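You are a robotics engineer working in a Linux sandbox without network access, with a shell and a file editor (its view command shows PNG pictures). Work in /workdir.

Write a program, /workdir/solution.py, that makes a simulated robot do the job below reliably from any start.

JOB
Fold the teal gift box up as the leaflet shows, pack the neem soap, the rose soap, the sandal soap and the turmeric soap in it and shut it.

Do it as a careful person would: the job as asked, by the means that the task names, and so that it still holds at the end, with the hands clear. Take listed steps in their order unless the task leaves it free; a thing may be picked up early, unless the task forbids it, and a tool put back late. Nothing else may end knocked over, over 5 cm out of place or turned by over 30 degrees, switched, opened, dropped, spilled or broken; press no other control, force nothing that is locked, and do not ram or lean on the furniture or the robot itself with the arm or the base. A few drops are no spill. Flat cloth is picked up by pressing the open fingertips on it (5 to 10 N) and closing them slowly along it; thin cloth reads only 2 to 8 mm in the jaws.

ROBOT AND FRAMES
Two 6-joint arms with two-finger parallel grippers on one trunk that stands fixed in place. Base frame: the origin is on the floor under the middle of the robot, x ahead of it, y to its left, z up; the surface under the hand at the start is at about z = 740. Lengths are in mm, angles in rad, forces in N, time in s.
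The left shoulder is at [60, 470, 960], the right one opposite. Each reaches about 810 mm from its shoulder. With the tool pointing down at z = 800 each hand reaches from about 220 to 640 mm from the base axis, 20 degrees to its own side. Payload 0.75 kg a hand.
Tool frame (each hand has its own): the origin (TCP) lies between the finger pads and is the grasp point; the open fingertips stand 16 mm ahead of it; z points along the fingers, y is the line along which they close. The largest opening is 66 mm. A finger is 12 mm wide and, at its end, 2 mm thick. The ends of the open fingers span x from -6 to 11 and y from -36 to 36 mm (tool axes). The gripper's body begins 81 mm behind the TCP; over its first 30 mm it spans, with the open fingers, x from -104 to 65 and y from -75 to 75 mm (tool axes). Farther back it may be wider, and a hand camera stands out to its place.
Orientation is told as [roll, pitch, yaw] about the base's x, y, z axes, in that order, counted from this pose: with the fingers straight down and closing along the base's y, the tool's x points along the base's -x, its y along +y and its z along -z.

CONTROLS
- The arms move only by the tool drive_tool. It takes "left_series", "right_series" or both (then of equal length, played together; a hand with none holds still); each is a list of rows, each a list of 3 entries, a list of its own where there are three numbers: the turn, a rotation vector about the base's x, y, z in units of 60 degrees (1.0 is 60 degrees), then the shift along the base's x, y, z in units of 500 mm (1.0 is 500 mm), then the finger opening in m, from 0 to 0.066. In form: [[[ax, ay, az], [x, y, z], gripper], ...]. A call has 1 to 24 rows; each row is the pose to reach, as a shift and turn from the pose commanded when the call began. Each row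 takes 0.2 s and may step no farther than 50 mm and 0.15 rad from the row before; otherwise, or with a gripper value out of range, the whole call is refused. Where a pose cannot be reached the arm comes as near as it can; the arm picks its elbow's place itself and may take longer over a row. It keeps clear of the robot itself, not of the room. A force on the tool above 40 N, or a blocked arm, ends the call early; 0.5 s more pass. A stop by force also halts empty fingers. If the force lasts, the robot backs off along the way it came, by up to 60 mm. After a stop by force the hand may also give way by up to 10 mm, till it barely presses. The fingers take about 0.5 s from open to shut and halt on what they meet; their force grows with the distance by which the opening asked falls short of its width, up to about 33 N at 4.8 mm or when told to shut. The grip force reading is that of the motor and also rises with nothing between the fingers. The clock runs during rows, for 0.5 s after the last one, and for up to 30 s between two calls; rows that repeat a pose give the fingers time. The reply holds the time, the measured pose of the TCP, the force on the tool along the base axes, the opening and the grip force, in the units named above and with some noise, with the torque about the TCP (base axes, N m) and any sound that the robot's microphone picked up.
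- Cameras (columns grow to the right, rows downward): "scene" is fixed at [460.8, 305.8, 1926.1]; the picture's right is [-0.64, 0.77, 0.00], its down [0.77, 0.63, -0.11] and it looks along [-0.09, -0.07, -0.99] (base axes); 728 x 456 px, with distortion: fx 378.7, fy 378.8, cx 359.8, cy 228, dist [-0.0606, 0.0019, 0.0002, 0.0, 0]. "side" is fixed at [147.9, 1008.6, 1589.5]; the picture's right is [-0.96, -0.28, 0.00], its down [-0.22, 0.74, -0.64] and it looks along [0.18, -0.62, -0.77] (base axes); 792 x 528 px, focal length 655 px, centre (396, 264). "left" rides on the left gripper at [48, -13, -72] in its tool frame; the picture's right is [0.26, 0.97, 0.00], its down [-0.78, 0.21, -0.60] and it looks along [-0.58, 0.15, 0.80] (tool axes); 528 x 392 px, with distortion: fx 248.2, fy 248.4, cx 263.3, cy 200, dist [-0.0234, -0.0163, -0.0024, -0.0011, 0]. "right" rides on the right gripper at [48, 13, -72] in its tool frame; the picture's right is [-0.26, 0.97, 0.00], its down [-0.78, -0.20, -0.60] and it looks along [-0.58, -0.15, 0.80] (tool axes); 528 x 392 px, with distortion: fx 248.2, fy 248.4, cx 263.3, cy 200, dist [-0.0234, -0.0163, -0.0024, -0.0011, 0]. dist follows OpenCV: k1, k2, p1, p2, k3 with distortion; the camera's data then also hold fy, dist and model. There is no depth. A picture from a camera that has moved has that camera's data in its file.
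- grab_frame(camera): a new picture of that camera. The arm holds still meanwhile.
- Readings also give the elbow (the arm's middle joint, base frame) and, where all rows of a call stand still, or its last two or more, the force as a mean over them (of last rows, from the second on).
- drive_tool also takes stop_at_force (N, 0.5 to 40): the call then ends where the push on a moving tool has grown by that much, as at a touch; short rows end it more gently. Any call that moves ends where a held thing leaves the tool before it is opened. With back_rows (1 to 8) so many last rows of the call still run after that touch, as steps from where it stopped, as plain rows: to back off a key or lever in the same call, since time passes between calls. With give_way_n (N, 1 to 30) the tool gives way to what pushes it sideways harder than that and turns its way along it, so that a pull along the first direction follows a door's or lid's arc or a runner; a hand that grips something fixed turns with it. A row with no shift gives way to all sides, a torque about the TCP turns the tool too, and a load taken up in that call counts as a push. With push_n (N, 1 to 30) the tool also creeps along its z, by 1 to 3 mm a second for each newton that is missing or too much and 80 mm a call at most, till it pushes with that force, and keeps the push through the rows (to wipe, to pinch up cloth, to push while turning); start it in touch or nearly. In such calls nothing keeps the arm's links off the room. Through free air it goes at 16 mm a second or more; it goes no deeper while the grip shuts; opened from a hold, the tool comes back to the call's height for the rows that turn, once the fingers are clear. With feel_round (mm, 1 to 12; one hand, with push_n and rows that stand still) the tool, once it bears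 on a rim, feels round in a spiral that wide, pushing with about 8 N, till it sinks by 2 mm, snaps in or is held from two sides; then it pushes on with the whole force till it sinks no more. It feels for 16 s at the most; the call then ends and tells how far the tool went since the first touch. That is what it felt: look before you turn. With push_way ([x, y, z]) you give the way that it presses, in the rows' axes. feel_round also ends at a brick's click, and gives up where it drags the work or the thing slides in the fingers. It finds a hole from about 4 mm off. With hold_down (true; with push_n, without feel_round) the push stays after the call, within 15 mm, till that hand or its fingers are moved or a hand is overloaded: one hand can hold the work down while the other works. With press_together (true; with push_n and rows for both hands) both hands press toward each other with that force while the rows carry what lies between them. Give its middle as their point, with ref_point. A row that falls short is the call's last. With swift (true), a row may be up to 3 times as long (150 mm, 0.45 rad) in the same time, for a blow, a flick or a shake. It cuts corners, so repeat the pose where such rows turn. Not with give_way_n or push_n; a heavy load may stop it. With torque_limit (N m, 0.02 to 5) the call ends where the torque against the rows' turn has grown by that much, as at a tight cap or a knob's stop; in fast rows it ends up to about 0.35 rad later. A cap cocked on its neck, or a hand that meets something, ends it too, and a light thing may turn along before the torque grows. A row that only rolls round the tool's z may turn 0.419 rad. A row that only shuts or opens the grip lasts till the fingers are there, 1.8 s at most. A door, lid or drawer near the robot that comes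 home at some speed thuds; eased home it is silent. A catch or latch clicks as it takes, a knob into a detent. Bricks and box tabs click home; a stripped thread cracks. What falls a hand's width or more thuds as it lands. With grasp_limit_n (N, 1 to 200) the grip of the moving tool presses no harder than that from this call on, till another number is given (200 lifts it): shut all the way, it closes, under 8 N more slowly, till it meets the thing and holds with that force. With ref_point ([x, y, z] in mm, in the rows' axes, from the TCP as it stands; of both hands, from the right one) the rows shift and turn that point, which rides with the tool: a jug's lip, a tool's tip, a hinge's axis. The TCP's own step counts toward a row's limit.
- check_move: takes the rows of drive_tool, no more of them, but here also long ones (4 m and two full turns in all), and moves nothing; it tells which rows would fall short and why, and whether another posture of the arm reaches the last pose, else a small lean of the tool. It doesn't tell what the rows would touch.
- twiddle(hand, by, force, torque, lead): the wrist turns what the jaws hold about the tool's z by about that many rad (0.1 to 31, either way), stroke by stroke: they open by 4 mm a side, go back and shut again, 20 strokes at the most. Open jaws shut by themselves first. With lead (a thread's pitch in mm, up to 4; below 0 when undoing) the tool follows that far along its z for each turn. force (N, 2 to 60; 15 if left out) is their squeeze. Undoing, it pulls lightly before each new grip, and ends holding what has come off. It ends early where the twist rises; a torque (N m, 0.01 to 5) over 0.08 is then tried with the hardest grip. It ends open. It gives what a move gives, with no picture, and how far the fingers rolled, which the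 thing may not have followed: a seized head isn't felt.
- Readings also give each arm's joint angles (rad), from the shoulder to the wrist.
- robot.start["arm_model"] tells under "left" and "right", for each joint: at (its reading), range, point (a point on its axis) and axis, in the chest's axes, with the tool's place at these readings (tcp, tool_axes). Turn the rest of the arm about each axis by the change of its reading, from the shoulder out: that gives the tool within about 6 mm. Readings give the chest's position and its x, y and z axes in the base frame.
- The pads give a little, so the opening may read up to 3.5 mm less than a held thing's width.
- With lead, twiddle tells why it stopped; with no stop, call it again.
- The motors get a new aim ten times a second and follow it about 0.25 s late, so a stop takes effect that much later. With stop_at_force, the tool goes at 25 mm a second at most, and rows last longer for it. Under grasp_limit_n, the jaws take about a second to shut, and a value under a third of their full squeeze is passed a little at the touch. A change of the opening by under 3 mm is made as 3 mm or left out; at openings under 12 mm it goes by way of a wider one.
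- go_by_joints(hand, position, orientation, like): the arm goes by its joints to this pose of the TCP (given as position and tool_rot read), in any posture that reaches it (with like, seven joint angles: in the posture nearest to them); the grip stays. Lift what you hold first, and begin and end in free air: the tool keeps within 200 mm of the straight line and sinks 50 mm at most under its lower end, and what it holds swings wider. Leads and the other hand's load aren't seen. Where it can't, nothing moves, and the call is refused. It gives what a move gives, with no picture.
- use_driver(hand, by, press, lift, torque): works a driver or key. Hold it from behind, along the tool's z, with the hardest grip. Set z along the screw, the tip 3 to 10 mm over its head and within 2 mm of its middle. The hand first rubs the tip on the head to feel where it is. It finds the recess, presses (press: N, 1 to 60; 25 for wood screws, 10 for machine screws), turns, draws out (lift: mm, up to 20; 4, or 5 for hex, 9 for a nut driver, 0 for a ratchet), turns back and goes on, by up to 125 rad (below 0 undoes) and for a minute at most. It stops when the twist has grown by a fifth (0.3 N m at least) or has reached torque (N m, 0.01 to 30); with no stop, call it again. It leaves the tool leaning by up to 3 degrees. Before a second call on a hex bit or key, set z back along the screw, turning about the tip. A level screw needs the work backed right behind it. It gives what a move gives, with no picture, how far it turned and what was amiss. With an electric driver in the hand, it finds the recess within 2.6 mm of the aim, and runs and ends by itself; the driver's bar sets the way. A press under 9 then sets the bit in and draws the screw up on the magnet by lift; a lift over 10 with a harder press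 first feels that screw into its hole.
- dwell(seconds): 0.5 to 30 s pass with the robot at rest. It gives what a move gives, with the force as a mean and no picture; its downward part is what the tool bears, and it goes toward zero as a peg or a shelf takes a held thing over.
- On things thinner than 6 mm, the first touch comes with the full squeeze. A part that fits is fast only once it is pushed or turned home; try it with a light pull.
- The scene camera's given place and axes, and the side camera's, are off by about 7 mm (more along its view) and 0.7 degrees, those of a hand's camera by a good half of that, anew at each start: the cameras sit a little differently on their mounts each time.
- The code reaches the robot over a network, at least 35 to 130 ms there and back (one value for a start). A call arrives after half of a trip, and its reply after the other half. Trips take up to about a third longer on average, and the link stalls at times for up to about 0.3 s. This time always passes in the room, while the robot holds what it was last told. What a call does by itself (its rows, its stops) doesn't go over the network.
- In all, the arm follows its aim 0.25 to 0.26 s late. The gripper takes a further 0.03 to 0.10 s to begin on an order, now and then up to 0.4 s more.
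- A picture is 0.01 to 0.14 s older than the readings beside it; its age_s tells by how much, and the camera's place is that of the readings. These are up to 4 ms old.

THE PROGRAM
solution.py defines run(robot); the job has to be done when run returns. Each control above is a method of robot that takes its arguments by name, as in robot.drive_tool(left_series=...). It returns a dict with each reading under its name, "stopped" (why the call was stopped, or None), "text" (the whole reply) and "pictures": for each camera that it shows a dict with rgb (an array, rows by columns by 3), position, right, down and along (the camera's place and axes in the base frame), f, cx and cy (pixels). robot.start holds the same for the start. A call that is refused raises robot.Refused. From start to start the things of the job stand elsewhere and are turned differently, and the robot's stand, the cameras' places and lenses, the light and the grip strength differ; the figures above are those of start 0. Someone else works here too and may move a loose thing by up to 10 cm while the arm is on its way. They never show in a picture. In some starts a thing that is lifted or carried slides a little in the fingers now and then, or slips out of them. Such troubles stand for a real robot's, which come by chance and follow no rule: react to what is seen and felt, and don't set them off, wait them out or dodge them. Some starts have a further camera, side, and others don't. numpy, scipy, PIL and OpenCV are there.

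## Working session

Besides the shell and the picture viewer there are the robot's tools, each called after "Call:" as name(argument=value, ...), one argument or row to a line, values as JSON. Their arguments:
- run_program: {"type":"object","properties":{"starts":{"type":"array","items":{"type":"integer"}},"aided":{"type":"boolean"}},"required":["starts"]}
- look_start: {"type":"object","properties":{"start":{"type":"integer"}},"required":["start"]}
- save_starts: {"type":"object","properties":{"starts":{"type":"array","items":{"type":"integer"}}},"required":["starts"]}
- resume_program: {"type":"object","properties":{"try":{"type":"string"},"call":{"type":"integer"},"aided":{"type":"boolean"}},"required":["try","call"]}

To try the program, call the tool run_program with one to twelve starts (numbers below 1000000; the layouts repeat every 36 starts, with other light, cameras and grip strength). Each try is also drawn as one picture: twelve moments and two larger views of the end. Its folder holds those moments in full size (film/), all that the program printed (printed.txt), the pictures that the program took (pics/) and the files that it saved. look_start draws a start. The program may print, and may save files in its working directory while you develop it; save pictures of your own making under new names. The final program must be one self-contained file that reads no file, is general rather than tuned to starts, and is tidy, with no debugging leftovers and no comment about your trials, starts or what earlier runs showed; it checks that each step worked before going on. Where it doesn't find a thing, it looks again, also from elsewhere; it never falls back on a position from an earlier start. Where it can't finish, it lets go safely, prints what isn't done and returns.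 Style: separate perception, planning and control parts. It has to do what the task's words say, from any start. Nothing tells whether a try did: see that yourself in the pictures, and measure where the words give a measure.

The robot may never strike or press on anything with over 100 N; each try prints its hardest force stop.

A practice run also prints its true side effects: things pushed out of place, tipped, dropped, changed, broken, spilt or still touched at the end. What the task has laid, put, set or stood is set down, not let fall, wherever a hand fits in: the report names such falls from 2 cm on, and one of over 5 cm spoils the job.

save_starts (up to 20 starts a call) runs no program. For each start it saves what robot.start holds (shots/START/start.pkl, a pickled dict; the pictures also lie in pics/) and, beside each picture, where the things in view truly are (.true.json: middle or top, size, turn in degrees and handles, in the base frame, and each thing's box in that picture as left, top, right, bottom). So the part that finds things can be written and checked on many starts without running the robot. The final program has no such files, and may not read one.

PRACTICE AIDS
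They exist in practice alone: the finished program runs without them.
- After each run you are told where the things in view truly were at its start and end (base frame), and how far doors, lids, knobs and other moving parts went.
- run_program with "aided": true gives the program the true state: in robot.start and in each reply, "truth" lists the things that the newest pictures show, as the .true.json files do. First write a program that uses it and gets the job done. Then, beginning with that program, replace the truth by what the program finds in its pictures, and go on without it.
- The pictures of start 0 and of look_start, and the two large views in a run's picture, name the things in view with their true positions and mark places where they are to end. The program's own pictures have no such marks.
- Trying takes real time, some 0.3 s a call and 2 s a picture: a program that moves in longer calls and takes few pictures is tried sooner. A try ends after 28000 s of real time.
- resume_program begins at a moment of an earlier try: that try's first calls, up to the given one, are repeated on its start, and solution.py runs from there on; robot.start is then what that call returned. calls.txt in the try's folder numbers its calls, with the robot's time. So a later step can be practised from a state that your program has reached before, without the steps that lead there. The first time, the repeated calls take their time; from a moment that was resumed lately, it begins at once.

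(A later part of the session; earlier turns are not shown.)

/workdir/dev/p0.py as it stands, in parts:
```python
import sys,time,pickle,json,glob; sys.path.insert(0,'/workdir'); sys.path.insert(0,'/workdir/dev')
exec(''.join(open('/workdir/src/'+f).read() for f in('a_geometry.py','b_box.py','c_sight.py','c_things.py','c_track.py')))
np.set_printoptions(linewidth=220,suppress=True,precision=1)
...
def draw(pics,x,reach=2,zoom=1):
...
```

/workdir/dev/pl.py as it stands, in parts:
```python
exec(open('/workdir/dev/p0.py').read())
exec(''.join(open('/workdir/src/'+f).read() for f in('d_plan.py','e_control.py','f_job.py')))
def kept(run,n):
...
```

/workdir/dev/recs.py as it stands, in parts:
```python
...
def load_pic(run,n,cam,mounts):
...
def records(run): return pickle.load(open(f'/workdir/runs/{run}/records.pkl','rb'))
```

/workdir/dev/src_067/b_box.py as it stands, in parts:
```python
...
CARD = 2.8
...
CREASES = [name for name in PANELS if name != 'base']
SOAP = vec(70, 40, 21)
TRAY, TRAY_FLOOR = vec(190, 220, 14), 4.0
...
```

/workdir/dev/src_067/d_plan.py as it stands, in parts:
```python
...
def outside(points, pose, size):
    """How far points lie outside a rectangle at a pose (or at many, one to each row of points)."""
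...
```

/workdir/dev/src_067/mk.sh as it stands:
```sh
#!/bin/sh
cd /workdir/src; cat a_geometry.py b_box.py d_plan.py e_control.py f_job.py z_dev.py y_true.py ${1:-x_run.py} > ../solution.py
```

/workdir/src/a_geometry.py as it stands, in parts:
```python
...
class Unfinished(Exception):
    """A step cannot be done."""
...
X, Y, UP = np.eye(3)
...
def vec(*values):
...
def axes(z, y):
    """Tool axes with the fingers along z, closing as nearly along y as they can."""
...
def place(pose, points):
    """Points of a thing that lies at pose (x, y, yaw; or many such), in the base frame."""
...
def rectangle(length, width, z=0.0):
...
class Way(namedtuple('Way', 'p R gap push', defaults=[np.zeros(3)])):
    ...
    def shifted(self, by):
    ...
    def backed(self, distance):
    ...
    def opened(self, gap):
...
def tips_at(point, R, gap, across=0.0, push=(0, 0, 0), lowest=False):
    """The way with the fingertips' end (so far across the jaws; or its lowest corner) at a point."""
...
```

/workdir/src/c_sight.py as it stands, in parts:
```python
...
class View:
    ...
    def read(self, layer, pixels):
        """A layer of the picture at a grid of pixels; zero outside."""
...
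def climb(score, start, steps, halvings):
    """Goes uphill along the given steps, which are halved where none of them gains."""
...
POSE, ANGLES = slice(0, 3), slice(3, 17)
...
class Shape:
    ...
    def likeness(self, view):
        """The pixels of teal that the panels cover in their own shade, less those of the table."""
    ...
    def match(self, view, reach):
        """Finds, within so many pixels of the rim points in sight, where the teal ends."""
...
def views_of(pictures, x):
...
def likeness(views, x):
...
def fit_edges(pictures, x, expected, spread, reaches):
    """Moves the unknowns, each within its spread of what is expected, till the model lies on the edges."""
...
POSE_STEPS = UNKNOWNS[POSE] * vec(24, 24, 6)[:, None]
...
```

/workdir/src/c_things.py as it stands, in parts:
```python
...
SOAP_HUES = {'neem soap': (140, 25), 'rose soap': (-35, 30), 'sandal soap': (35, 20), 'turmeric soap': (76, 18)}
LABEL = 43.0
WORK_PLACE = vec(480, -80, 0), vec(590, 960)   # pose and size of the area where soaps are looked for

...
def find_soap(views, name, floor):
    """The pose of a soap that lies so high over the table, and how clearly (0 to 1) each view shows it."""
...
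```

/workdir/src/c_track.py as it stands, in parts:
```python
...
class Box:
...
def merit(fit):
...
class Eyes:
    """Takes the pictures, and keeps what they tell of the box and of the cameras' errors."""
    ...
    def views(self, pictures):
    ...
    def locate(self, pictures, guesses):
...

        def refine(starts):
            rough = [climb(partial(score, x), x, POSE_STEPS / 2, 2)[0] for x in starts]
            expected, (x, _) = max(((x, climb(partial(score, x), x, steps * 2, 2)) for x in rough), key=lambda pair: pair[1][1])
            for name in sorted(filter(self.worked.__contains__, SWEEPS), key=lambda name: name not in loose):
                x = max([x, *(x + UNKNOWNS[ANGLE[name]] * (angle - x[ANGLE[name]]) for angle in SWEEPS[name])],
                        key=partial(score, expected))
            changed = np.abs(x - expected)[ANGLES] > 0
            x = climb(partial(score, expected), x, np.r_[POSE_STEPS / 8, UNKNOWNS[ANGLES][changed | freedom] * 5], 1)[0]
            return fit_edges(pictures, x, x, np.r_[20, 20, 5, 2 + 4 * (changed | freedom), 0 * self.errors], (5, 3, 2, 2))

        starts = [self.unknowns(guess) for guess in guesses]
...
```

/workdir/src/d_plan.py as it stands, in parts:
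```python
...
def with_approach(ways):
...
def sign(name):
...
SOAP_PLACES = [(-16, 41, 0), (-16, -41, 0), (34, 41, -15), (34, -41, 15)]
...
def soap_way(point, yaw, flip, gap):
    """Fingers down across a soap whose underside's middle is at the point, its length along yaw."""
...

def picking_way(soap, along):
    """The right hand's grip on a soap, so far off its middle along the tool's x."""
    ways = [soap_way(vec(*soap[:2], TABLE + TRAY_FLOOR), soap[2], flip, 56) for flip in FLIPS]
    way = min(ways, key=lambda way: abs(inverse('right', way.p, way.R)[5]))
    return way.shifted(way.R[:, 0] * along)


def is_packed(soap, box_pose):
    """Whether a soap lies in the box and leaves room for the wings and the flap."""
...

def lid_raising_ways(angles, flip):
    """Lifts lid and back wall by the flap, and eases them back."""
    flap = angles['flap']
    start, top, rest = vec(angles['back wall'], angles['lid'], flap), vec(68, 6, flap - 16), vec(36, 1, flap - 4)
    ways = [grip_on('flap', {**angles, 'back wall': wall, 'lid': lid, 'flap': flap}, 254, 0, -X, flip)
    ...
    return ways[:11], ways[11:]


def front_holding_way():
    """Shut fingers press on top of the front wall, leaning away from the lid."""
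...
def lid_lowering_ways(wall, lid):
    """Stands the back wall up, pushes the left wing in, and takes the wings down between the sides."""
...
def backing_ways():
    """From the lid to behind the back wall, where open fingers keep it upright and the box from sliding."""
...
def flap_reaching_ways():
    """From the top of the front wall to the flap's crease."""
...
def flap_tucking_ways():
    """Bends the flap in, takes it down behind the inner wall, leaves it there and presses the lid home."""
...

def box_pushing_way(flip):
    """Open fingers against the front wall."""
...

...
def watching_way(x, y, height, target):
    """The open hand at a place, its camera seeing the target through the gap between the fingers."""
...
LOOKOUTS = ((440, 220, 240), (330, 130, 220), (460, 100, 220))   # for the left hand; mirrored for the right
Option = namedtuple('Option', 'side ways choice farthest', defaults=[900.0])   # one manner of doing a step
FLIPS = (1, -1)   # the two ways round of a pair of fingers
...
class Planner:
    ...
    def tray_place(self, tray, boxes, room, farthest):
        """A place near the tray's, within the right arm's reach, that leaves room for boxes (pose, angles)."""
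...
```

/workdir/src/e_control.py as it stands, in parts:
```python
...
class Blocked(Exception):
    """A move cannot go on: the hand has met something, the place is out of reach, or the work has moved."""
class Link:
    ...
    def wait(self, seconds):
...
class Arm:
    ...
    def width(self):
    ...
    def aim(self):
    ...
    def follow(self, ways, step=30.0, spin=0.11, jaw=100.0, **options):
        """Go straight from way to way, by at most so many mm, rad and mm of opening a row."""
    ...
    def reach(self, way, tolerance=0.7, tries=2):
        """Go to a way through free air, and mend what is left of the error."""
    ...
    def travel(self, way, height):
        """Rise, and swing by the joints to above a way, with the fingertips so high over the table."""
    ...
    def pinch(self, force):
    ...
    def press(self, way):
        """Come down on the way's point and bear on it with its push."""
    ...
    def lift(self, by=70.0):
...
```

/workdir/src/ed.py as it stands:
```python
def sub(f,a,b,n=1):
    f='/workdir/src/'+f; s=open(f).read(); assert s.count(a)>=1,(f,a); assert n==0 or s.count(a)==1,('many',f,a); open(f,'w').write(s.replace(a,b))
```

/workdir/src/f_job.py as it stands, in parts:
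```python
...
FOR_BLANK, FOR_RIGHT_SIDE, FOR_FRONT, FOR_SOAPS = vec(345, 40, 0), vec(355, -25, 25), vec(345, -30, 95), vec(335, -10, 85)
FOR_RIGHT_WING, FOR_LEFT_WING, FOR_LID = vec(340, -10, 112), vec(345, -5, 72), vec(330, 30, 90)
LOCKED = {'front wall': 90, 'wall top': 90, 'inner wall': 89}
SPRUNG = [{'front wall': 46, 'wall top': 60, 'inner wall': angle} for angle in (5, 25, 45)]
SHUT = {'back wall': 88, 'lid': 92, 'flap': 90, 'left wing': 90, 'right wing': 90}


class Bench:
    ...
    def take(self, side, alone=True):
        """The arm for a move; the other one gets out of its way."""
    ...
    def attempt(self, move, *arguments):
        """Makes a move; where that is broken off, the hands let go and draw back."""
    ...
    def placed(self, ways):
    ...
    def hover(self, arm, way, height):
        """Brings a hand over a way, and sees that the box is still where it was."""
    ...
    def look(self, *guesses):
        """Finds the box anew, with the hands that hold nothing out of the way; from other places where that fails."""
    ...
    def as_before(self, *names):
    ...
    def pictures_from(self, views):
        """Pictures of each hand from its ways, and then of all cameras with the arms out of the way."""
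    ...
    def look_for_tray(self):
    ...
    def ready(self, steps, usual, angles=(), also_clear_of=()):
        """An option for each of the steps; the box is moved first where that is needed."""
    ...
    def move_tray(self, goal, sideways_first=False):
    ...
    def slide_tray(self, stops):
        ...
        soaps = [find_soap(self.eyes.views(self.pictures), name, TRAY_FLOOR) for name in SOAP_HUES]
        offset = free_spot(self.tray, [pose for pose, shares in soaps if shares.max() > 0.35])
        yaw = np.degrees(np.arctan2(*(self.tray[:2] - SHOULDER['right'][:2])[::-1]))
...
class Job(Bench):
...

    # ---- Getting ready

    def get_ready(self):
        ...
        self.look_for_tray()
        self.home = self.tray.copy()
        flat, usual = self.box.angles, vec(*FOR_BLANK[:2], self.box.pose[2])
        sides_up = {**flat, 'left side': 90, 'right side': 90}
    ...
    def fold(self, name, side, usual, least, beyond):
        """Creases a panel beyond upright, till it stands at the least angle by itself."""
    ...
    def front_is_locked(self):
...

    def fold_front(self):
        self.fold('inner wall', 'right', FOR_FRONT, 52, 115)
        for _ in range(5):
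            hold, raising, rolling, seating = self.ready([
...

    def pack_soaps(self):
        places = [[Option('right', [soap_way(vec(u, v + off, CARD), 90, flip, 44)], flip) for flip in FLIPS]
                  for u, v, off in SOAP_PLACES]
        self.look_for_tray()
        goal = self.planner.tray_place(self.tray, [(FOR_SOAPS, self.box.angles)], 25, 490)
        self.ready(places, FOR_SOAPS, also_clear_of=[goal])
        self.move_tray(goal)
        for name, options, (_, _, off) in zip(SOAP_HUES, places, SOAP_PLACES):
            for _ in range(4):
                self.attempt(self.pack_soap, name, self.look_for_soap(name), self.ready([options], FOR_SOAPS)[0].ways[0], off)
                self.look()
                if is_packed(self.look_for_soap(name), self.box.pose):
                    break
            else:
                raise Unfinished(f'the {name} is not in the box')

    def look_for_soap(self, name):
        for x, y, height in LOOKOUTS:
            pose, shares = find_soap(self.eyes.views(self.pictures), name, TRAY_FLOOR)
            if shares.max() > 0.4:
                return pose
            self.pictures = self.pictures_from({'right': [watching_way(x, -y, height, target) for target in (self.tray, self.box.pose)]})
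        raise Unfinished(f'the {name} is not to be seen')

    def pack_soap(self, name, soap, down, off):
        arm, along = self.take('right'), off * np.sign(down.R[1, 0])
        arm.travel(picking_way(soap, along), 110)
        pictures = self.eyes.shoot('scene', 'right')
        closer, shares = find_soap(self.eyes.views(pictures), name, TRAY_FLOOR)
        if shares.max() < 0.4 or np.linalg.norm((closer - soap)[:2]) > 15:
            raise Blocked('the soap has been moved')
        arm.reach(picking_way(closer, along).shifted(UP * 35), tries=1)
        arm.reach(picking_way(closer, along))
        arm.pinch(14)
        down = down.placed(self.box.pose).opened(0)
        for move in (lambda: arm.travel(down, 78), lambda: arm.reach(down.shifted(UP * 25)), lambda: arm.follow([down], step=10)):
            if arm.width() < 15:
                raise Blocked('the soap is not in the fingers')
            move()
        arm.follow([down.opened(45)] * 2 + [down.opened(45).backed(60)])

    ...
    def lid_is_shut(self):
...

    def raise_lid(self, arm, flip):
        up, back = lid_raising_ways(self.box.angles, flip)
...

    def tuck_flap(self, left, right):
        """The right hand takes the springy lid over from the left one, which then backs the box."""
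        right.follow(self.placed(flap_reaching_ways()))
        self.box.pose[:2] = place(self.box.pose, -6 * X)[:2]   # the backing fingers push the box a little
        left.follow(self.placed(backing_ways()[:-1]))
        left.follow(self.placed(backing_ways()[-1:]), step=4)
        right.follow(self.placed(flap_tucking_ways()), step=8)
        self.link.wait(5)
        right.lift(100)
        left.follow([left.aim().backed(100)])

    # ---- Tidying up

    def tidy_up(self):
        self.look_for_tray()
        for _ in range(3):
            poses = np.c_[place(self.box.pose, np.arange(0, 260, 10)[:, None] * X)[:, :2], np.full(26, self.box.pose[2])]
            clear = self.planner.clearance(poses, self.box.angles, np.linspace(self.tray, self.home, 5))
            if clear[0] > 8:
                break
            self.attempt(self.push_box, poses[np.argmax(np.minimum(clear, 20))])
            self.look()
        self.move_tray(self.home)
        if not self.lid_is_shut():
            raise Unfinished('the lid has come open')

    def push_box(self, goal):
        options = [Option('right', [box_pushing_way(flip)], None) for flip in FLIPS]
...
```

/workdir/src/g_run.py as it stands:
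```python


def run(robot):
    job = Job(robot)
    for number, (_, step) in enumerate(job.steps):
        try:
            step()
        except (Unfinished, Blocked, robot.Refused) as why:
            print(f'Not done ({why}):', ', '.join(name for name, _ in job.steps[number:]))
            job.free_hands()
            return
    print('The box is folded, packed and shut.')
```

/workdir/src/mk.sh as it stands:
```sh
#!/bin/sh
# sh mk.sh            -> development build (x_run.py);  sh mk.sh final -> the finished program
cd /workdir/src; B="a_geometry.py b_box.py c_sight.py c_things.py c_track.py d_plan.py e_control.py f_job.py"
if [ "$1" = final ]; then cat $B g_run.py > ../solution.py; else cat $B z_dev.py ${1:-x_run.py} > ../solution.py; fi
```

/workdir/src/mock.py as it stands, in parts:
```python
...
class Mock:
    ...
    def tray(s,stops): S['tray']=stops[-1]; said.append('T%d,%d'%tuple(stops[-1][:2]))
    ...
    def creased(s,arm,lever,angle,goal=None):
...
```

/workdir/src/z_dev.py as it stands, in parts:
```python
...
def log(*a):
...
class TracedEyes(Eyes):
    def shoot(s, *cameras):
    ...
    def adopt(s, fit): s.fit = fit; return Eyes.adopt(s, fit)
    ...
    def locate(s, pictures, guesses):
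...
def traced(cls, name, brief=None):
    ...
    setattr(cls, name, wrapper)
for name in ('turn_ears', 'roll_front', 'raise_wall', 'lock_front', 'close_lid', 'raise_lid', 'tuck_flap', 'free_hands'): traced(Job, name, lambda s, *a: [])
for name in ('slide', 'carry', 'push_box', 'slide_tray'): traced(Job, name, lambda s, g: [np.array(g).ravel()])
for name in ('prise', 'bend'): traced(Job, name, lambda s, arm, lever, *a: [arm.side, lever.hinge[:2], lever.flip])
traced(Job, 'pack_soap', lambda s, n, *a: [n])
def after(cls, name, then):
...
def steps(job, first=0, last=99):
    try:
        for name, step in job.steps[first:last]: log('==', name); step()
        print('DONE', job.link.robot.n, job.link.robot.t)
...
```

```bash
cd /workdir/src; python3 - <<'E'
from ed import sub
s=open('f_job.py').read()
a=s.index('    def pack_soaps(self):'); b=s.index('    def raise_lid(')
s=s[:a]+'''    def pack_soaps(self):
        places = [[Option('right', [soap_way(vec(u, v + off, CARD), 90, flip, 44)], flip) for flip in FLIPS]
                  for u, v, off in SOAP_PLACES]
        self.look_for_tray()
        goal = self.planner.tray_place(self.tray, [(FOR_SOAPS, self.box.angles)], 25, 490)
        self.ready(places, FOR_SOAPS, also_clear_of=[goal])
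        self.move_tray(goal)
        for _ in range(3):
            for name, options, spot in zip(SOAP_HUES, places, SOAP_PLACES):
                self.pack(name, options, spot)
            if all(is_packed(self.look_for_soap(name), self.box.pose) for name in SOAP_HUES):
                return
        raise Unfinished('the soaps do not stay in the box')

    def pack(self, name, options, spot):
        """Takes a soap to its place from wherever it lies; in the end, anywhere in the box will do."""
        for tries in range(6):
            soap = self.look_for_soap(name)
            if is_packed(soap, self.box.pose) and (tries > 2 or is_in_its_place(soap, self.box.pose, spot)):
                return
            self.attempt(self.carry_soap, name, soap, self.ready([options], FOR_SOAPS)[0].ways[0], spot[2])
            self.look()
        raise Unfinished(f'the {name} is not in the box')

    def look_for_soap(self, name):
        for x, y, height in LOOKOUTS:
            pose, clearness = find_soap(self.eyes.views(self.pictures), name, TRAY_FLOOR)
            if clearness.max() > SOAP_SEEN:
                return pose
            self.pictures = self.pictures_from({'right': [watching_way(x, -y, height, target) for target in (self.tray, self.box.pose)]})
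        raise Unfinished(f'the {name} is not to be seen')

    def carry_soap(self, name, soap, down, off):
        arm, along = self.take('right'), off * np.sign(down.R[1, 0])
        gap = 47 if is_packed(soap, self.box.pose) else 56
        arm.travel(picking_way(soap, along, gap), 110)
        closer, clearness = find_soap(self.eyes.views(self.eyes.shoot('scene', 'right')), name, TRAY_FLOOR)
        if clearness.max() < SOAP_SEEN or np.linalg.norm((closer - soap)[:2]) > 15:
            raise Blocked('the soap has been moved')
        arm.reach(picking_way(closer, along, gap).shifted(UP * 35), tries=1)
        arm.reach(picking_way(closer, along, gap))
        arm.pinch(14)
        down = down.placed(self.box.pose).opened(0)
        for move in (lambda: arm.travel(down, 74), lambda: arm.reach(down.shifted(UP * 25)), lambda: arm.follow([down], step=10)):
            if arm.width() < 15:
                raise Blocked('the soap is not in the fingers')
            move()
        arm.follow([down.opened(45)] * 2 + [down.opened(45).backed(60)])

    # ---- The lid

    def lid_angle(self):
        """The lid's angle to the table: 180 when it is shut."""
        return self.box.angles['back wall'] + self.box.angles['lid']

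    def shut_lid(self):
        for _ in range(5):
            if self.lid_angle() < 140:
                front, raising, _ = self.ready([
                    [Option('right', [front_holding_way()] + flap_reaching_ways() + flap_tucking_ways()[::5], None)],
                    [Option('left', with_approach(lid_raising_ways(self.box.angles, flip)[0][::5]), flip) for flip in FLIPS],
                    [Option('left', lid_lowering_ways(30, 1)[::3] + backing_ways(), None)]], FOR_LID)
                self.attempt(self.close_lid, front.ways[0], raising.choice)
            elif self.lid_angle() < 168:
                self.attempt(self.tuck_again)
            else:
                self.attempt(self.press_lid)
            self.look(SHUT, *AJAR, self.as_before(*SHUT))
            if self.lid_angle() > 174:
                return
        if self.lid_angle() < 170:
            raise Unfinished('the lid does not stay shut')

    def close_lid(self, front, flip):
        right = self.take('right')
        self.hover(right, front, 80)
        right.press(front.placed(self.box.pose))
        if self.box.angles['back wall'] < 20:
            self.raise_lid(self.take('left', alone=False), flip)
        left = self.take('left', alone=False)
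        ways = self.placed(lid_lowering_ways(self.box.angles['back wall'], self.box.angles['lid']))
        left.travel(ways[0], 190)
        left.reach(ways[0])
        left.follow(ways[1:], step=12)
        right.follow(self.placed(flap_reaching_ways()))
        self.tuck_flap(left, right)

'''+s[b:]
a=s.index('    def tuck_flap('); b=s.index('    # ---- Tidying up')
s=s[:a]+'''    def tuck_flap(self, left, right):
        """The right hand has taken the springy lid over; the left one backs the box while the flap goes in."""
        self.box.pose[:2] = place(self.box.pose, -6 * X)[:2]   # the backing fingers push the box a little
        left.follow(self.placed(backing_ways()[:-1]))
        left.follow(self.placed(backing_ways()[-1:]), step=4)
        right.follow(self.placed(flap_tucking_ways()), step=8)
        self.link.wait(5)
        right.lift(100)
        left.follow([left.aim().backed(100)])

    def tuck_again(self):
        """For a lid that stands ajar with its wings in."""
        right = self.take('right')
        self.hover(right, flap_reaching_ways()[2], 160)
        right.follow(self.placed(flap_reaching_ways()[2:]))
        left = self.take('left', alone=False)
        left.travel(backing_ways()[0].placed(self.box.pose), 150)
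        self.tuck_flap(left, right)

    def press_lid(self):
        right = self.take('right')
        self.hover(right, lid_pressing_way(), 100)
        right.press(lid_pressing_way().placed(self.box.pose))
        self.link.wait(3)
        right.lift()

'''+s[b:]
open('f_job.py','w').write(s)
sub('f_job.py','''        if not self.lid_is_shut():
            raise Unfinished('the lid has come open')''','''        if self.lid_angle() < 166:
            raise Unfinished('the lid has come open')''')
sub('f_job.py',"""'right wing': 90}
""","""'right wing': 90}
AJAR = [{**SHUT, 'lid': 69, 'flap': 58}, {'back wall': 50, 'lid': 50, 'flap': 58, 'left wing': 55}]
""")
sub('f_job.py',"[pose for pose, shares in soaps if shares.max() > 0.35]","[pose for pose, clearness in soaps if clearness.max() > SOAP_SEEN]")
sub('c_things.py',"LABEL = 43.0\n","LABEL, SOAP_SEEN = 43.0, 0.33\n")
sub('d_plan.py','''def picking_way(soap, along):''','''def picking_way(soap, along, gap):''')
sub('d_plan.py','''soap[2], flip, 56) for flip in FLIPS]''','''soap[2], flip, gap) for flip in FLIPS]''')
sub('d_plan.py','''def lid_raising_ways(''','''def is_in_its_place(soap, box_pose, spot):
    """Whether a soap leaves room for the others."""
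    middle = place(box_pose, vec(*spot[:2], 0))
    return outside(place(soap, rectangle(*SOAP[:2])), np.r_[middle[:2], box_pose[2]], vec(64, 96)).max() < 0


def lid_raising_ways(''')
sub('d_plan.py','''def box_pushing_way(''','''def lid_pressing_way():
    """Open fingers press on the lid, just behind the flap."""
    return tips_at(vec(-42, 0, 51), axes(-UP, Y), 50, push=-10 * UP)


def box_pushing_way(''')
sub('f_job.py','''        self.fold('inner wall', 'right', FOR_FRONT, 52, 115)
        for _ in range(5):''','''        self.fold('inner wall', 'right', FOR_FRONT, 52, 115)
        for _ in range(6):''')
sub('f_job.py','''        self.home = self.tray.copy()
''','''        self.home = self.tray.copy() if self.home is None else self.home
''')
sub('f_job.py','''    # ---- Getting ready
''','''    def do(self, step):
        """Does a step, and takes it up again where an arm is held up between its moves."""
        for again in range(3):
            if again and self.planner:
                self.attempt(self.look, self.as_before(*self.eyes.worked))
            if self.attempt(step):
                return
        raise Unfinished('an arm is blocked')

    # ---- Getting ready
''')
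sub('g_run.py','''            step()
        except (Unfinished, Blocked, robot.Refused) as why:''','''            job.do(step)
        except (Unfinished, robot.Refused) as why:''')
sub('z_dev.py',"log('==', name); step()","log('==', name); job.do(step)")
sub('z_dev.py',"traced(Job, 'pack_soap', ","traced(Job, 'carry_soap', ")
sub('z_dev.py',"'tuck_flap', 'free_hands')","'tuck_flap', 'free_hands', 'tuck_again', 'press_lid')")
s=open('f_job.py').read(); a=s.index('    def fold_front(self):'); print(s[a:a+1500])
E
```

```text
    def fold_front(self):
        self.fold('inner wall', 'right', FOR_FRONT, 52, 115)
        for _ in range(6):
            hold, raising, rolling, seating = self.ready([
                holding_options('left', 48, 45, 16),
                [Option('right', with_approach(wall_raising_ways(self.box.angles, flip)[0][::4]), flip) for flip in FLIPS],
                [Option('right', Roller(flip).keys(), Roller(flip)) for flip in FLIPS],
                [Option('right', [seating_way(flip)], None) for flip in FLIPS]], FOR_FRONT)
            clicks = self.link.clicks
            self.attempt(self.roll_front, hold, raising.choice, rolling.choice)
            self.look({'front wall': 86, 'wall top': 72, 'inner wall': 105}, *SPRUNG, self.as_before(*LOCKED))
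            for _ in range(3):
                if self.box.angles['front wall'] < 72:
                    break
                self.attempt(self.lock_front, rolling.choice, seating.ways[0])
                self.look(LOCKED, *SPRUNG)
                if self.front_is_locked() and self.link.clicks > clicks:
                    return
        raise Unfinished('the inner wall does not lock')

    def roll_front(self, hold, flip, roller):
        """Stands the front wall up and rolls the inner wall over it, till its tabs stand on the base."""
        self.take(hold.side)
        holder = self.hold(hold)
        for _ in range(3):
            if self.box.angles['front wall'] < 16:
                self.raise_wall(self.take('right', alone=
```

```bash
cd /workdir/src; python3 - <<'E'
from ed import sub
sub('f_job.py','''        for _ in range(6):
            hold, raising,''','''        for again in range(6):
            hold, raising,''')
sub('f_job.py','''            clicks = self.link.clicks
            self.attempt(self.roll_front, hold, raising.choice, rolling.choice)
            self.look({'front wall': 86, 'wall top': 72, 'inner wall': 105}, *SPRUNG, self.as_before(*LOCKED))
''','''            if again or self.box.angles['front wall'] < 72:
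                self.attempt(self.roll_front, hold, raising.choice, rolling.choice)
                self.look(ROLLED, *SPRUNG, self.as_before(*LOCKED))
''')
sub('f_job.py',"if self.front_is_locked() and self.link.clicks > clicks:","if self.front_is_locked() and self.link.clicks >= (1 if again else 2):")
sub('f_job.py',"LOCKED = {","ROLLED = {'front wall': 86, 'wall top': 72, 'inner wall': 105}\nLOCKED = {")
E
cat > /tmp/r.py <<'E'
exec(open('/workdir/dev/recs.py').read())
SPRUNG = [{'front wall': 46, 'wall top': 60, 'inner wall': angle} for angle in (5, 25, 45)]
for run,call in (('085_start33',376),('085_start19',424),('085_start10',373),('085_start3',367)):
    mounts,recs=records(run); r=[r for r in recs if r['pics'][-1][0]==call][0]
    pics=[load_pic(run,k,c,mounts) for k,c in r['pics']]
    e=Eyes.__new__(Eyes); e.box=Box(); b=r['before']; e.box.pose=b[:3].copy(); e.box.angles=dict(zip(CREASES,b[3:17])); e.errors=b[17:]; e.worked=set(CREASES[:3])|{n for n in CREASES if 'side' in n or 'ear' in n}
    fits=[]; e.adopt=lambda f:(fits.append(f),Eyes.adopt(e,f))[1]
    e.locate(pics,[r['guesses'][0],*SPRUNG,r['guesses'][-1]]); print(run,fits[-1].x[3:6],r['true'][3:6],fits[-1].agreeing,fits[-1].contradicted)
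E
python3 /tmp/r.py; cat mock.py | sed -n 1,76p | cut -c1-200 | tail -30
```

```text
085_start33 [70.4 47.   5.4] [45.5 62.5 16.2] 245 31
085_start19 [44.2 51.9  9.8] [45.7 61.  -0.9] 365 47
085_start10 [42.6 57.8 42.7] [47.6 58.6 38.4] 346 16
085_start3 [86.7 53.  98.3] [ 89.7  69.9 108. ] 337 2
        return True
    def loc(s,p,g):
        s.box.angles.update({k:min(v,88) if 'side' in k else v for k,v in g[0].items()}); return True
    Eyes.calibrate,Eyes.locate,Eyes.box_is_in_place=cal,loc,lambda s,p:True
    G['find_tray']=lambda v:(S['tray'].copy(),1)
    G['find_soap']=lambda v,name,fl:(S['packed'].get(name,np.r_[place(S['tray'],vec(*[(42,52),(-42,52),(42,-52),(-42,-52)][list(G['SOAP_HUES']).index(name)],0))[:2],S['tray'][2]+90]),np.ones(1))
    def wrap(name,then):
        f=getattr(Job,name)
        def w(s,*a):
            m.doing=name
            try: f(s,*a)
            except G['Blocked'] as e: print('MOCK blocked',name,e,s.box.pose); raise
            then(s,*a)
        setattr(Job,name,w)
    def tray(s,stops): S['tray']=stops[-1]; said.append('T%d,%d'%tuple(stops[-1][:2]))
    def soap(s,name,soap,down,off): S['packed'][name]=np.r_[place(s.box.pose,down.p-vec(0,off,0)+down.R@G['TIP'])[:2],s.box.pose[2]+90]
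    def click(s,*a): s.link.clicks+=1
    wrap('slide_tray',tray); wrap('pack_soap',soap); wrap('lock_front',click)
    for k in('slide','carry','push_box'): wrap(k,lambda s,g,k=k:said.append(k[0]+'%d,%d,%d'%tuple(s.box.pose)))
    def creased(s,arm,lever,angle,goal=None):
        name=[n for n in G['CREASES'] if np.allclose(G['Lever'](n,0,1).outward,lever.outward) and abs(G['Lever'](n,0,1).depth-lever.depth)<.01 and abs((G['Lever'](n,0,1).hinge-lever.hinge)@lever.outwa
        s.box.angles['wall top' if name=='inner wall' else name]=22 if goal is None else 40 if angle<30 else 0.56*goal; said.append('P' if goal is None else 'B')
    wrap('prise',creased); wrap('bend',creased)
    for k in('turn_ears','roll_front','close_lid'): wrap(k,lambda s,*a,k=k:said.append(k[0].upper()))
    G['Arm'].press_flat=G['Arm'].press
    G['print']=lambda *a:said.append(' '.join(a)[:60] if 'Not' in a[0] else 'ok')
    G['run'](m); print(n,m.calls,round(m.t),'head',round(m.head),*m.bent,*said)
if __name__=='__main__':
    os.chdir('/tmp')
    for n in sys.argv[1:]: dry(int(n),0)
```

```bash
cd /workdir/src; sed -i "s/wrap('pack_soap',soap)/wrap('carry_soap',soap)/; s/s.link.clicks+=1/s.link.clicks+=2/" mock.py; cat >> /tmp/r.py <<'E'
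    if call==376:
        x=fits[-1].x; y=x.copy(); y[3:6]=r['true'][3:6]; v=views_of(pics,x); print(likeness(v,x),likeness(v,y),[ (likeness([w],x),likeness([w],y)) for w in v], r['true'][3:17], x[3:17], r['true'][:3]-x[:3])
        A=draw(pics,x); B=draw(pics,y); f=lambda L:np.hstack([cv2.resize(i,(528,392)) for i in L[1:]]); cv2.imwrite('/tmp/m.png',np.vstack([f(A),f(B)])); break
E
python3 /tmp/r.py; sed -n 135,236p c_sight.py | grep -n -A32 "^def likeness"
```

```text
085_start33 [70.4 47.   5.4] [45.5 62.5 16.2] 245 31
34712.42857142857 34121.857142857145 [(9628.285714285714, 9402.42857142857), (15592.42857142857, 15361.0), (9491.714285714286, 9358.42857142857)] [45.5 62.5 16.2  nan  0.   0.   nan 86.   nan  0.  80.5 84.3  nan  nan] [70.4 47.   5.4 -0.5  1.2 -1.6 86.  87.3 84.  -0.9 80.3 86.  82.2 -1.2] [ 2.5 -0.8  0.2]
72:def likeness(views, x):
73-    return sum(map(Shape(x).likeness, views))
74-
75-
76-Fit = namedtuple('Fit', 'x doubt agreeing contradicted')
77-
78-
79-def fit_edges(pictures, x, expected, spread, reaches):
80-    """Moves the unknowns, each within its spread of what is expected, till the model lies on the edges."""
81-    free = np.flatnonzero(spread)
82-
83-    def misses(x):
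84-        shape = Shape(x)
85-        return np.concatenate([((view.pixels(shape.rim(m.rim, m.face)) - m.target) * m.normal).sum(1)
86-                               for view, m in zip(views_of(pictures, x), matches)])
87-
88-    for reach in reaches:
89-        shape = Shape(x)
90-        matches = [shape.match(view, reach) for view in views_of(pictures, x)]
91-        miss = misses(x)
92-        slopes = np.array([misses(x + 0.05 * UNKNOWNS[i]) - miss for i in free]).T / 0.05
93-        step = np.zeros(len(free))
94-        for scale in (reach, reach / 2, reach / 4, reach / 4):
95-            weighted = slopes.T / (1 + ((miss + slopes @ step) / scale) ** 2) ** 2
96-            information = weighted @ slopes + np.diag(spread[free] ** -2.0)
97-            step = np.linalg.solve(information, (expected - x)[free] / spread[free] ** 2 - weighted @ miss)
98-        x = x + step @ UNKNOWNS[free]
99-    doubt = np.sqrt(np.diag(np.linalg.inv(information))) @ UNKNOWNS[free]
100-    return Fit(x, doubt, int((np.abs(misses(x)) < 1).sum()), sum(m.contradicted for m in matches))
101-
102-
```

View /tmp/m.png

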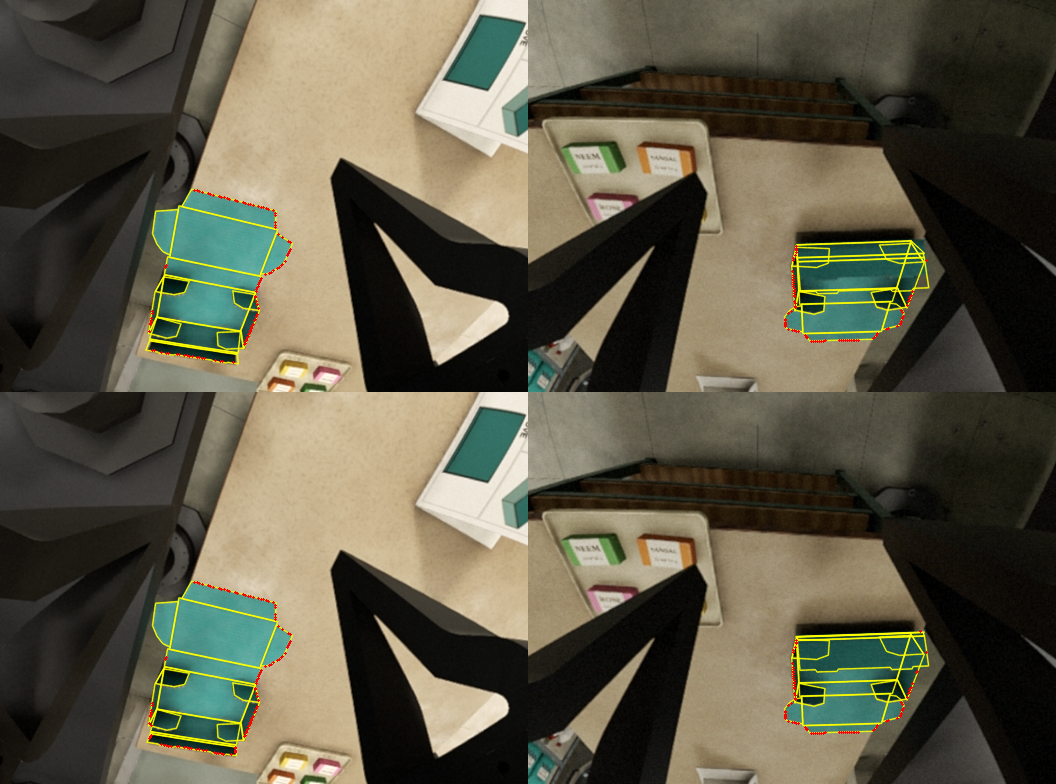

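```bash
cd /workdir/src; python3 - <<'E'
from ed import sub
sub('c_track.py','''        def refine(starts):
            rough = [climb(partial(score, x), x, POSE_STEPS / 2, 2)[0] for x in starts]
            expected, (x, _) = max(((x, climb(partial(score, x), x, steps * 2, 2)) for x in rough), key=lambda pair: pair[1][1])
            for name in''','''        def on_edges(x, expected):
            free = freedom | (np.abs(x - expected)[ANGLES] > 0)
            return fit_edges(pictures, x, x, np.r_[20, 20, 5, 2 + 4 * free, 0 * self.errors], (5, 3, 2, 2))

        def refine(starts):
            """The likeliest shape; or one of the guesses as it stands, where that agrees much better with the edges."""
            rough = [climb(partial(score, x), x, POSE_STEPS / 2, 2)[0] for x in starts]
            expected, (x, _) = max(((x, climb(partial(score, x), x, steps * 2, 2)) for x in rough), key=lambda pair: pair[1][1])
            for name in''')
sub('c_track.py','''            return fit_edges(pictures, x, x, np.r_[20, 20, 5, 2 + 4 * (changed | freedom), 0 * self.errors], (5, 3, 2, 2))
''','''            likeliest = on_edges(x, expected)
            return max([likeliest, *(on_edges(x, x) for x in rough)], key=lambda fit: merit(fit) + 25 * (fit is likeliest))
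''')
E
sed -i '/if call==376/,$d' /tmp/r.py; python3 /tmp/r.py; cd ..; (python3 dev/relook.py 085_start33 085_start27 085_start10 > /tmp/a.txt &  python3 dev/relook.py 085_start3 085_start14 085_start19 > /tmp/b.txt; wait); cat /tmp/a.txt /tmp/b.txt | cut -c1-170 | awk 'length>0' | grep -v "True 1 [0-9/]* \[[^]]*\]$" | sed 's/ [lr][fb]e=8[0-9](\(89\|90\))//g; s/ fw=8[0-9](\(89\|90\))//g; s/ iw=\(8\|9\)[0-9](\(8\|9\)[0-9])//' | grep -v "\]$" | head -50
```

```text
085_start33 [44.6 58.6 21.3] [45.5 62.5 16.2] 284 2
085_start19 [44.2 51.9  9.8] [45.7 61.  -0.9] 365 47
085_start10 [42.6 57.8 42.7] [47.6 58.6 38.4] 346 16
085_start3 [86.7 53.  98.3] [ 89.7  69.9 108. ] 337 2
085_start33 266 True 1 186/0 [-1.9  0.3 -0.7] ls=93(85)
085_start33 318 True 1 298/5 [-2.7  1.  -0.5] iw=1(1)
085_start33 333 True 1 295/5 [-1.9  1.1 -0.5] iw=1(1)
085_start33 376 True 1 260/11 [-2.5  0.9 -0.2] fw=53(46) iw=41(16)
085_start33 715 True 1 280/3 [-2.5  2.6 -0.2] f=59(50)
085_start33 723 True 1 291/3 [-2.4  2.8 -0.2] f=59(50)
085_start33 47 looks 1.1 s each
085_start27 319 True 1 357/4 [-1.4  1.2 -0.1] iw=0(1)
085_start27 332 True 1 361/3 [-1.   1.5  0.3] iw=-0(1)
085_start27 345 True 1 398/2 [-1.3  1.9  0.3] iw=0(1)
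085_start27 436 True 1 369/0 [-1.4  1.7  0.2] iw=106(105)
085_start27 707 True 1 231/2 [-0.6  3.7  0.2] ls=97(89)
085_start27 737 True 1 344/4 [-1.5  1.5  0.1] ls=96(89)
085_start27 45 looks 1.0 s each
085_start10 329 True 1 344/9 [-1.9  1.7 -0.2] iw=1(1)
085_start10 22 looks 1.0 s each
085_start3 367 True 1 337/2 [-2.6  0.9 -0.2] iw=98(108)
085_start3 722 True 1 226/5 [-0.7  1.4 -0.1] ls=102(89)
085_start3 752 True 1 313/0 [-1.   0.1 -0.3] l=84(91) rw=83(90)
085_start3 48 looks 1.1 s each
085_start14 374 True 1 284/3 [-2.5  1.9  0.1] iw=109(98)
085_start14 714 True 1 271/0 [-1.8  1.1  0.1] l=85(93)
085_start14 44 looks 1.0 s each
085_start19 424 True 1 355/14 [-0.8  2.2  0.5] fw=38(46)
085_start19 459 True 1 409/1 [-0.1  2.3  0.3] iw=110(108)
085_start19 53 looks 1.1 s each
```

```bash
cd /workdir/src; python3 - <<'E'
from ed import sub
s=open('f_job.py').read()
a=s.index('    def shut_lid(self):'); b=s.index('    def close_lid(')
s=s[:a]+'''    def shut_lid(self):
        for _ in range(7):
            is_down = self.lid_angle() > LID_DOWN
            if is_down:
                self.attempt(self.press_lid)
            elif self.lid_angle() > 140:
                self.attempt(self.tuck_again)
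            else:
                front, raising, _ = self.ready([
                    [Option('right', [front_holding_way()] + flap_reaching_ways() + flap_tucking_ways()[::5], None)],
                    [Option('left', with_approach(lid_raising_ways(self.box.angles, flip)[0][::5]), flip) for flip in FLIPS],
                    [Option('left', lid_lowering_ways(30, 1)[::3] + backing_ways(), None)]], FOR_LID)
                self.attempt(self.close_lid, front.ways[0], raising.choice)
            self.look(SHUT, *AJAR, self.as_before(*SHUT))
            if is_down and self.lid_angle() > LID_DOWN:
                return
        raise Unfinished('the lid does not stay shut')

'''+s[b:]
open('f_job.py','w').write(s)
sub('f_job.py',"if self.lid_angle() < 166:","if self.lid_angle() < LID_DOWN - 4:")
sub('f_job.py',"AJAR = [","LID_DOWN = 168\nAJAR = [")
sub('d_plan.py','''    """Open fingers press on the lid, just behind the flap."""
    return tips_at(vec(-42, 0, 51), axes(-UP, Y), 50, push=-10 * UP)''','''    """One finger on top of the front wall and the other on the lid, which it presses flush with that."""
    return tips_at(vec(-49, 0, 52), axes(-UP, X), 26, push=-8 * UP)''')
E
sh mk.sh final; python3 mock.py 3 6 10 19 27 33 2>&1 | cut -c1-260; sh mk.sh
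```

```text
Traceback (most recent call last):
  File "/workdir/src/mock.py", line 76, in <module>
    for n in sys.argv[1:]: dry(int(n),0)
                           ~~~^^^^^^^^^^
  File "/workdir/src/mock.py", line 73, in dry
    G['run'](m); print(n,m.calls,round(m.t),'head',round(m.head),*m.bent,*said)
    ~~~~~~~~^^^
  File "<string>", line 1930, in run
  File "<string>", line 1585, in do
  File "<string>", line 1420, in attempt
  File "<string>", line 1666, in fold_sides
  File "<string>", line 1623, in fold
  File "<string>", line 1420, in attempt
  File "/workdir/src/mock.py", line 59, in w
    then(s,*a)
    ~~~~^^^^^^
TypeError: dry.<locals>.creased() takes from 4 to 5 positional arguments but 6 were given
```

```bash
cd /workdir/src; python3 - <<'E'
s=open('mock.py').read()
s=s.replace("def creased(s,arm,lever,angle,goal=None):\n","def creased(s,arm,lever,angle,goal=None,pull=None):\n        goal=goal if pull is None else None\n")
open('mock.py','w').write(s)
E
sh mk.sh final; python3 mock.py 3 6 10 19 27 33 2>&1 | cut -c1-260; sh mk.sh
```

```text
MOCK blocked carry_soap the soap is not in the fingers [340. -10.  72.]
MOCK blocked carry_soap the soap is not in the fingers [340. -10.  72.]
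MOCK blocked carry_soap the soap is not in the fingers [340. -10.  72.]
MOCK blocked carry_soap the soap is not in the fingers [340. -10.  72.]
MOCK blocked carry_soap the soap is not in the fingers [340. -10.  72.]
MOCK blocked carry_soap the soap is not in the fingers [340. -10.  72.]
3 362 906 head 1257 0.62 slide_tray T680,-200 s320,70,3 P B B c370,-50,30 P B B c350,0,90 T T c340,-60,95 P B B R c350,-10,112 P B B c340,-10,72 P B P B T490,-240 Not done (the neem soap is not in the box): packing the soap
MOCK blocked carry_soap the soap is not in the fingers [340. -10.  72.]
MOCK blocked carry_soap the soap is not in the fingers [340. -10.  72.]
MOCK blocked carry_soap the soap is not in the fingers [340. -10.  72.]
MOCK blocked carry_soap the soap is not in the fingers [340. -10.  72.]
MOCK blocked carry_soap the soap is not in the fingers [340. -10.  72.]
MOCK blocked carry_soap the soap is not in the fingers [340. -10.  72.]
6 344 860 head 1247 0.62 turn_ears T600,-260 s330,70,0 P B B c370,-50,30 P B B c350,0,90 T T c340,-60,95 P B B R c350,-10,112 P B B c340,-10,72 P B P B T500,-260 Not done (the neem soap is not in the box): packing the soap
MOCK blocked carry_soap the soap is not in the fingers [340. -10.  72.]
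MOCK blocked carry_soap the soap is not in the fingers [340. -10.  72.]
MOCK blocked carry_soap the soap is not in the fingers [340. -10.  72.]
MOCK blocked carry_soap the soap is not in the fingers [340. -10.  72.]
MOCK blocked carry_soap the soap is not in the fingers [340. -10.  72.]
MOCK blocked carry_soap the soap is not in the fingers [340. -10.  72.]
10 351 892 head 0 0.62 turn_ears T450,-380 s330,80,7 P B B c370,-50,25 P B B c350,0,90 T T c340,-60,95 P B B R c350,-10,112 P B B c340,-10,72 P B P B Not done (the neem soap is not in the box): packing the soap
MOCK blocked carry_soap the soap is not in the fingers [340. -10.  72.]
MOCK blocked carry_soap the soap is not in the fingers [340. -10.  72.]
MOCK blocked carry_soap the soap is not in the fingers [340. -10.  72.]
MOCK blocked carry_soap the soap is not in the fingers [340. -10.  72.]
MOCK blocked carry_soap the soap is not in the fingers [340. -10.  72.]
MOCK blocked carry_soap the soap is not in the fingers [340. -10.  72.]
19 354 894 head 0 0.62 turn_ears T500,-360 s340,40,-30 P B B c370,-50,25 P B B c350,0,90 T T c340,-60,95 P B B R c350,-10,112 P B B c340,-10,72 P B P B Not done (the neem soap is not in the box): packing the soap
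MOCK blocked carry_soap the soap is not in the fingers [340. -10.  72.]
MOCK blocked carry_soap the soap is not in the fingers [340. -10.  72.]
MOCK blocked carry_soap the soap is not in the fingers [340. -10.  72.]
MOCK blocked carry_soap the soap is not in the fingers [340. -10.  72.]
MOCK blocked carry_soap the soap is not in the fingers [340. -10.  72.]
MOCK blocked carry_soap the soap is not in the fingers [340. -10.  72.]
27 354 872 head 1247 0.62 turn_ears T630,-230 s320,70,5 P B B c370,-50,25 P B B c350,0,90 T T c340,-60,95 P B B R c350,-10,112 P B B c340,-10,72 P B P B T500,-260 Not done (the neem soap is not in the box): packing the soap
MOCK blocked carry_soap the soap is not in the fingers [310.   0.  90.]
MOCK blocked carry_soap the soap is not in the fingers [310.   0.  90.]
MOCK blocked carry_soap the soap is not in the fingers [310.   0.  90.]
MOCK blocked carry_soap the soap is not in the fingers [310.   0.  90.]
MOCK blocked carry_soap the soap is not in the fingers [310.   0.  90.]
MOCK blocked carry_soap the soap is not in the fingers [310.   0.  90.]
33 372 940 head 1248 0.57 carry T680,-200 s340,80,4 P B B c370,-50,30 P B B c350,0,90 T T c340,-60,95 P B B R c350,-10,112 P B B c340,-10,72 P B P B c310,0,90 T460,-200 Not done (the neem soap is not in the box): packing the soap
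```

```bash
cd /workdir/src; sed -i 's/pack_soap/carry_soap/g' mock.py; sh mk.sh final; python3 mock.py 3 33 2>&1 | cut -c1-260; sh mk.sh; cat > ../dev/brief.py <<'E'
import sys,re
# one line per step of each run's log: what was done and what went amiss
for run in sys.argv[1:]:
    L=open(f'/workdir/runs/{run}/log.txt').read().split('\n'); o=''; last=None
    for l in L:
        w=l.split()
        if not w: continue
        if w[0]=='==': o+=' |'
        elif w[0] in('prise','bend'): last=w[0][0]
        elif w[0] in('slide','carry','slide_tray','push_box','turn_ears','roll_front','raise_wall','lock_front','close_lid','tuck_again','press_lid','carry_soap'): o+=' '+{'slide':'s','carry':'c','slide_tray':'T','push_box':'P','turn_ears':'E','roll_front':'ROLL','raise_wall':'up','lock_front':'LOCK','close_lid':'LID','tuck_again':'TUCK','press_lid':'PRESS','carry_soap':'S'}[w[0]]
        elif w[0]=='!!': o+=' click' if 'click' in l else f' !{w[1]}'+('(thud)' if 'thud' in l else '(reach)' if 'reach' in l else '')
        elif w[0]=='blocked' and 'stopped' not in l: o+=' ['+' '.join(w[3:8])+']'
        elif 'MOVED' in l: o+=' MOVED'
        elif 'UNSOUND' in l: o+=' UNSOUND'+w[0]
        elif len(w)>2 and w[2]=='look':
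            if last:
                k=[x for x in w if re.match(r'(ls|rs|wt|rw|lw|f)=',x)]; k=[x for x in k if not x.startswith('wt')] or k
                o+=f' {last}'+(re.sub(r'.*=','',k[-1]) if k else '?')
            last=None; t=w[1]
        elif w[0] in('UNFINISHED','Traceback'): o+=' '+l[:90]
    print(run,t,o)
E
python3 ../dev/brief.py 085_start3 085_start27
```

```text
MOCK close close_lid right [384. -73. 852.] [11. 28.]
3 413 1048 head 1257 0.42 carry_soap T680,-200 s320,70,3 P B B c370,-50,30 P B B c350,0,90 T T c340,-60,95 P B B R c350,-10,112 P B B c340,-10,72 P B P B T490,-240 C p372,88,72 T560,-85 ok
MOCK close close_lid right [406. -10. 853.] [11. 70.]
33 428 1101 head 1247 0.4 close_lid T680,-200 s340,80,4 P B B c370,-50,30 P B B c350,0,90 T T c340,-60,95 P B B R c350,-10,112 P B B c340,-10,72 P B P B c310,0,90 T460,-200 c350,40,85 C p359,153,85 T375,-87 ok
085_start3 t1569  | T !25 T s | p18(18) b34(32) b79(81) c !162 p4(4) p33(32) b77(78) | c E E | c p18(21) b33(36) b55(60) ROLL up LOCK click | c p2(2) p34(34) b94(91) c p32(33) b53(52) p2(0) p3(0) p3(0) p3(0) p7(4) p7(4) p7(4) p19(16) b45(44) | T | c LID | P T
085_start27 t1472  | T s | p17(17) b42(42) b79(80) c p23(22) b42(43) b80(81) | c E E | c p19(21) b23(27) b25(31) c b35(43) b57(61) ROLL up !382 ROLL up LOCK click | p3 p35 b90(91) c p33(33) b53(52) p33(32) b55(53) | T [the soap is not in] | c LID | P T UNFINISHED the lid has come open
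```

```bash
cd /workdir/src; grep -n -B7 "MOCK close" mock.py | cut -c1-260
```

```text
28-                q=K.ik(h,p,R,s.q[h])
29-                if K.margin(q)<0: print('MOCK out of reach',h,p,q); continue
30-                s.put(h,q); lp,lR=p,R; s.r[h+'_width']=max(g*1000,55) if kw.get('grasp_limit_n')==11 else max(g*1000,39) if getattr(s,'doing',0)=='carry_soap' else max(g*1000,2); P=s.hull(h)
31-                worst=np.minimum(worst,[T.query(P,distance_upper_bound=60)[0].min(),np.maximum(P[:,0]-183,P[:,2]-830).min()])
32-                if h=='right':
33-                    pts=s.G['chain'](h,q)[2]; A=np.linspace(pts[2],pts[3],8); A=A[A[:,1]<s.edge-20]; s.head=max(s.head,A[:,2].max(initial=0))
34-                s.bent=min(s.bent,(round(q[2]-.196,2),getattr(s,'doing','')))
35:            if worst[0]<18 or worst[1]<4: print('MOCK close',getattr(s,'doing',0),h,np.round(p),np.round(worst))
```

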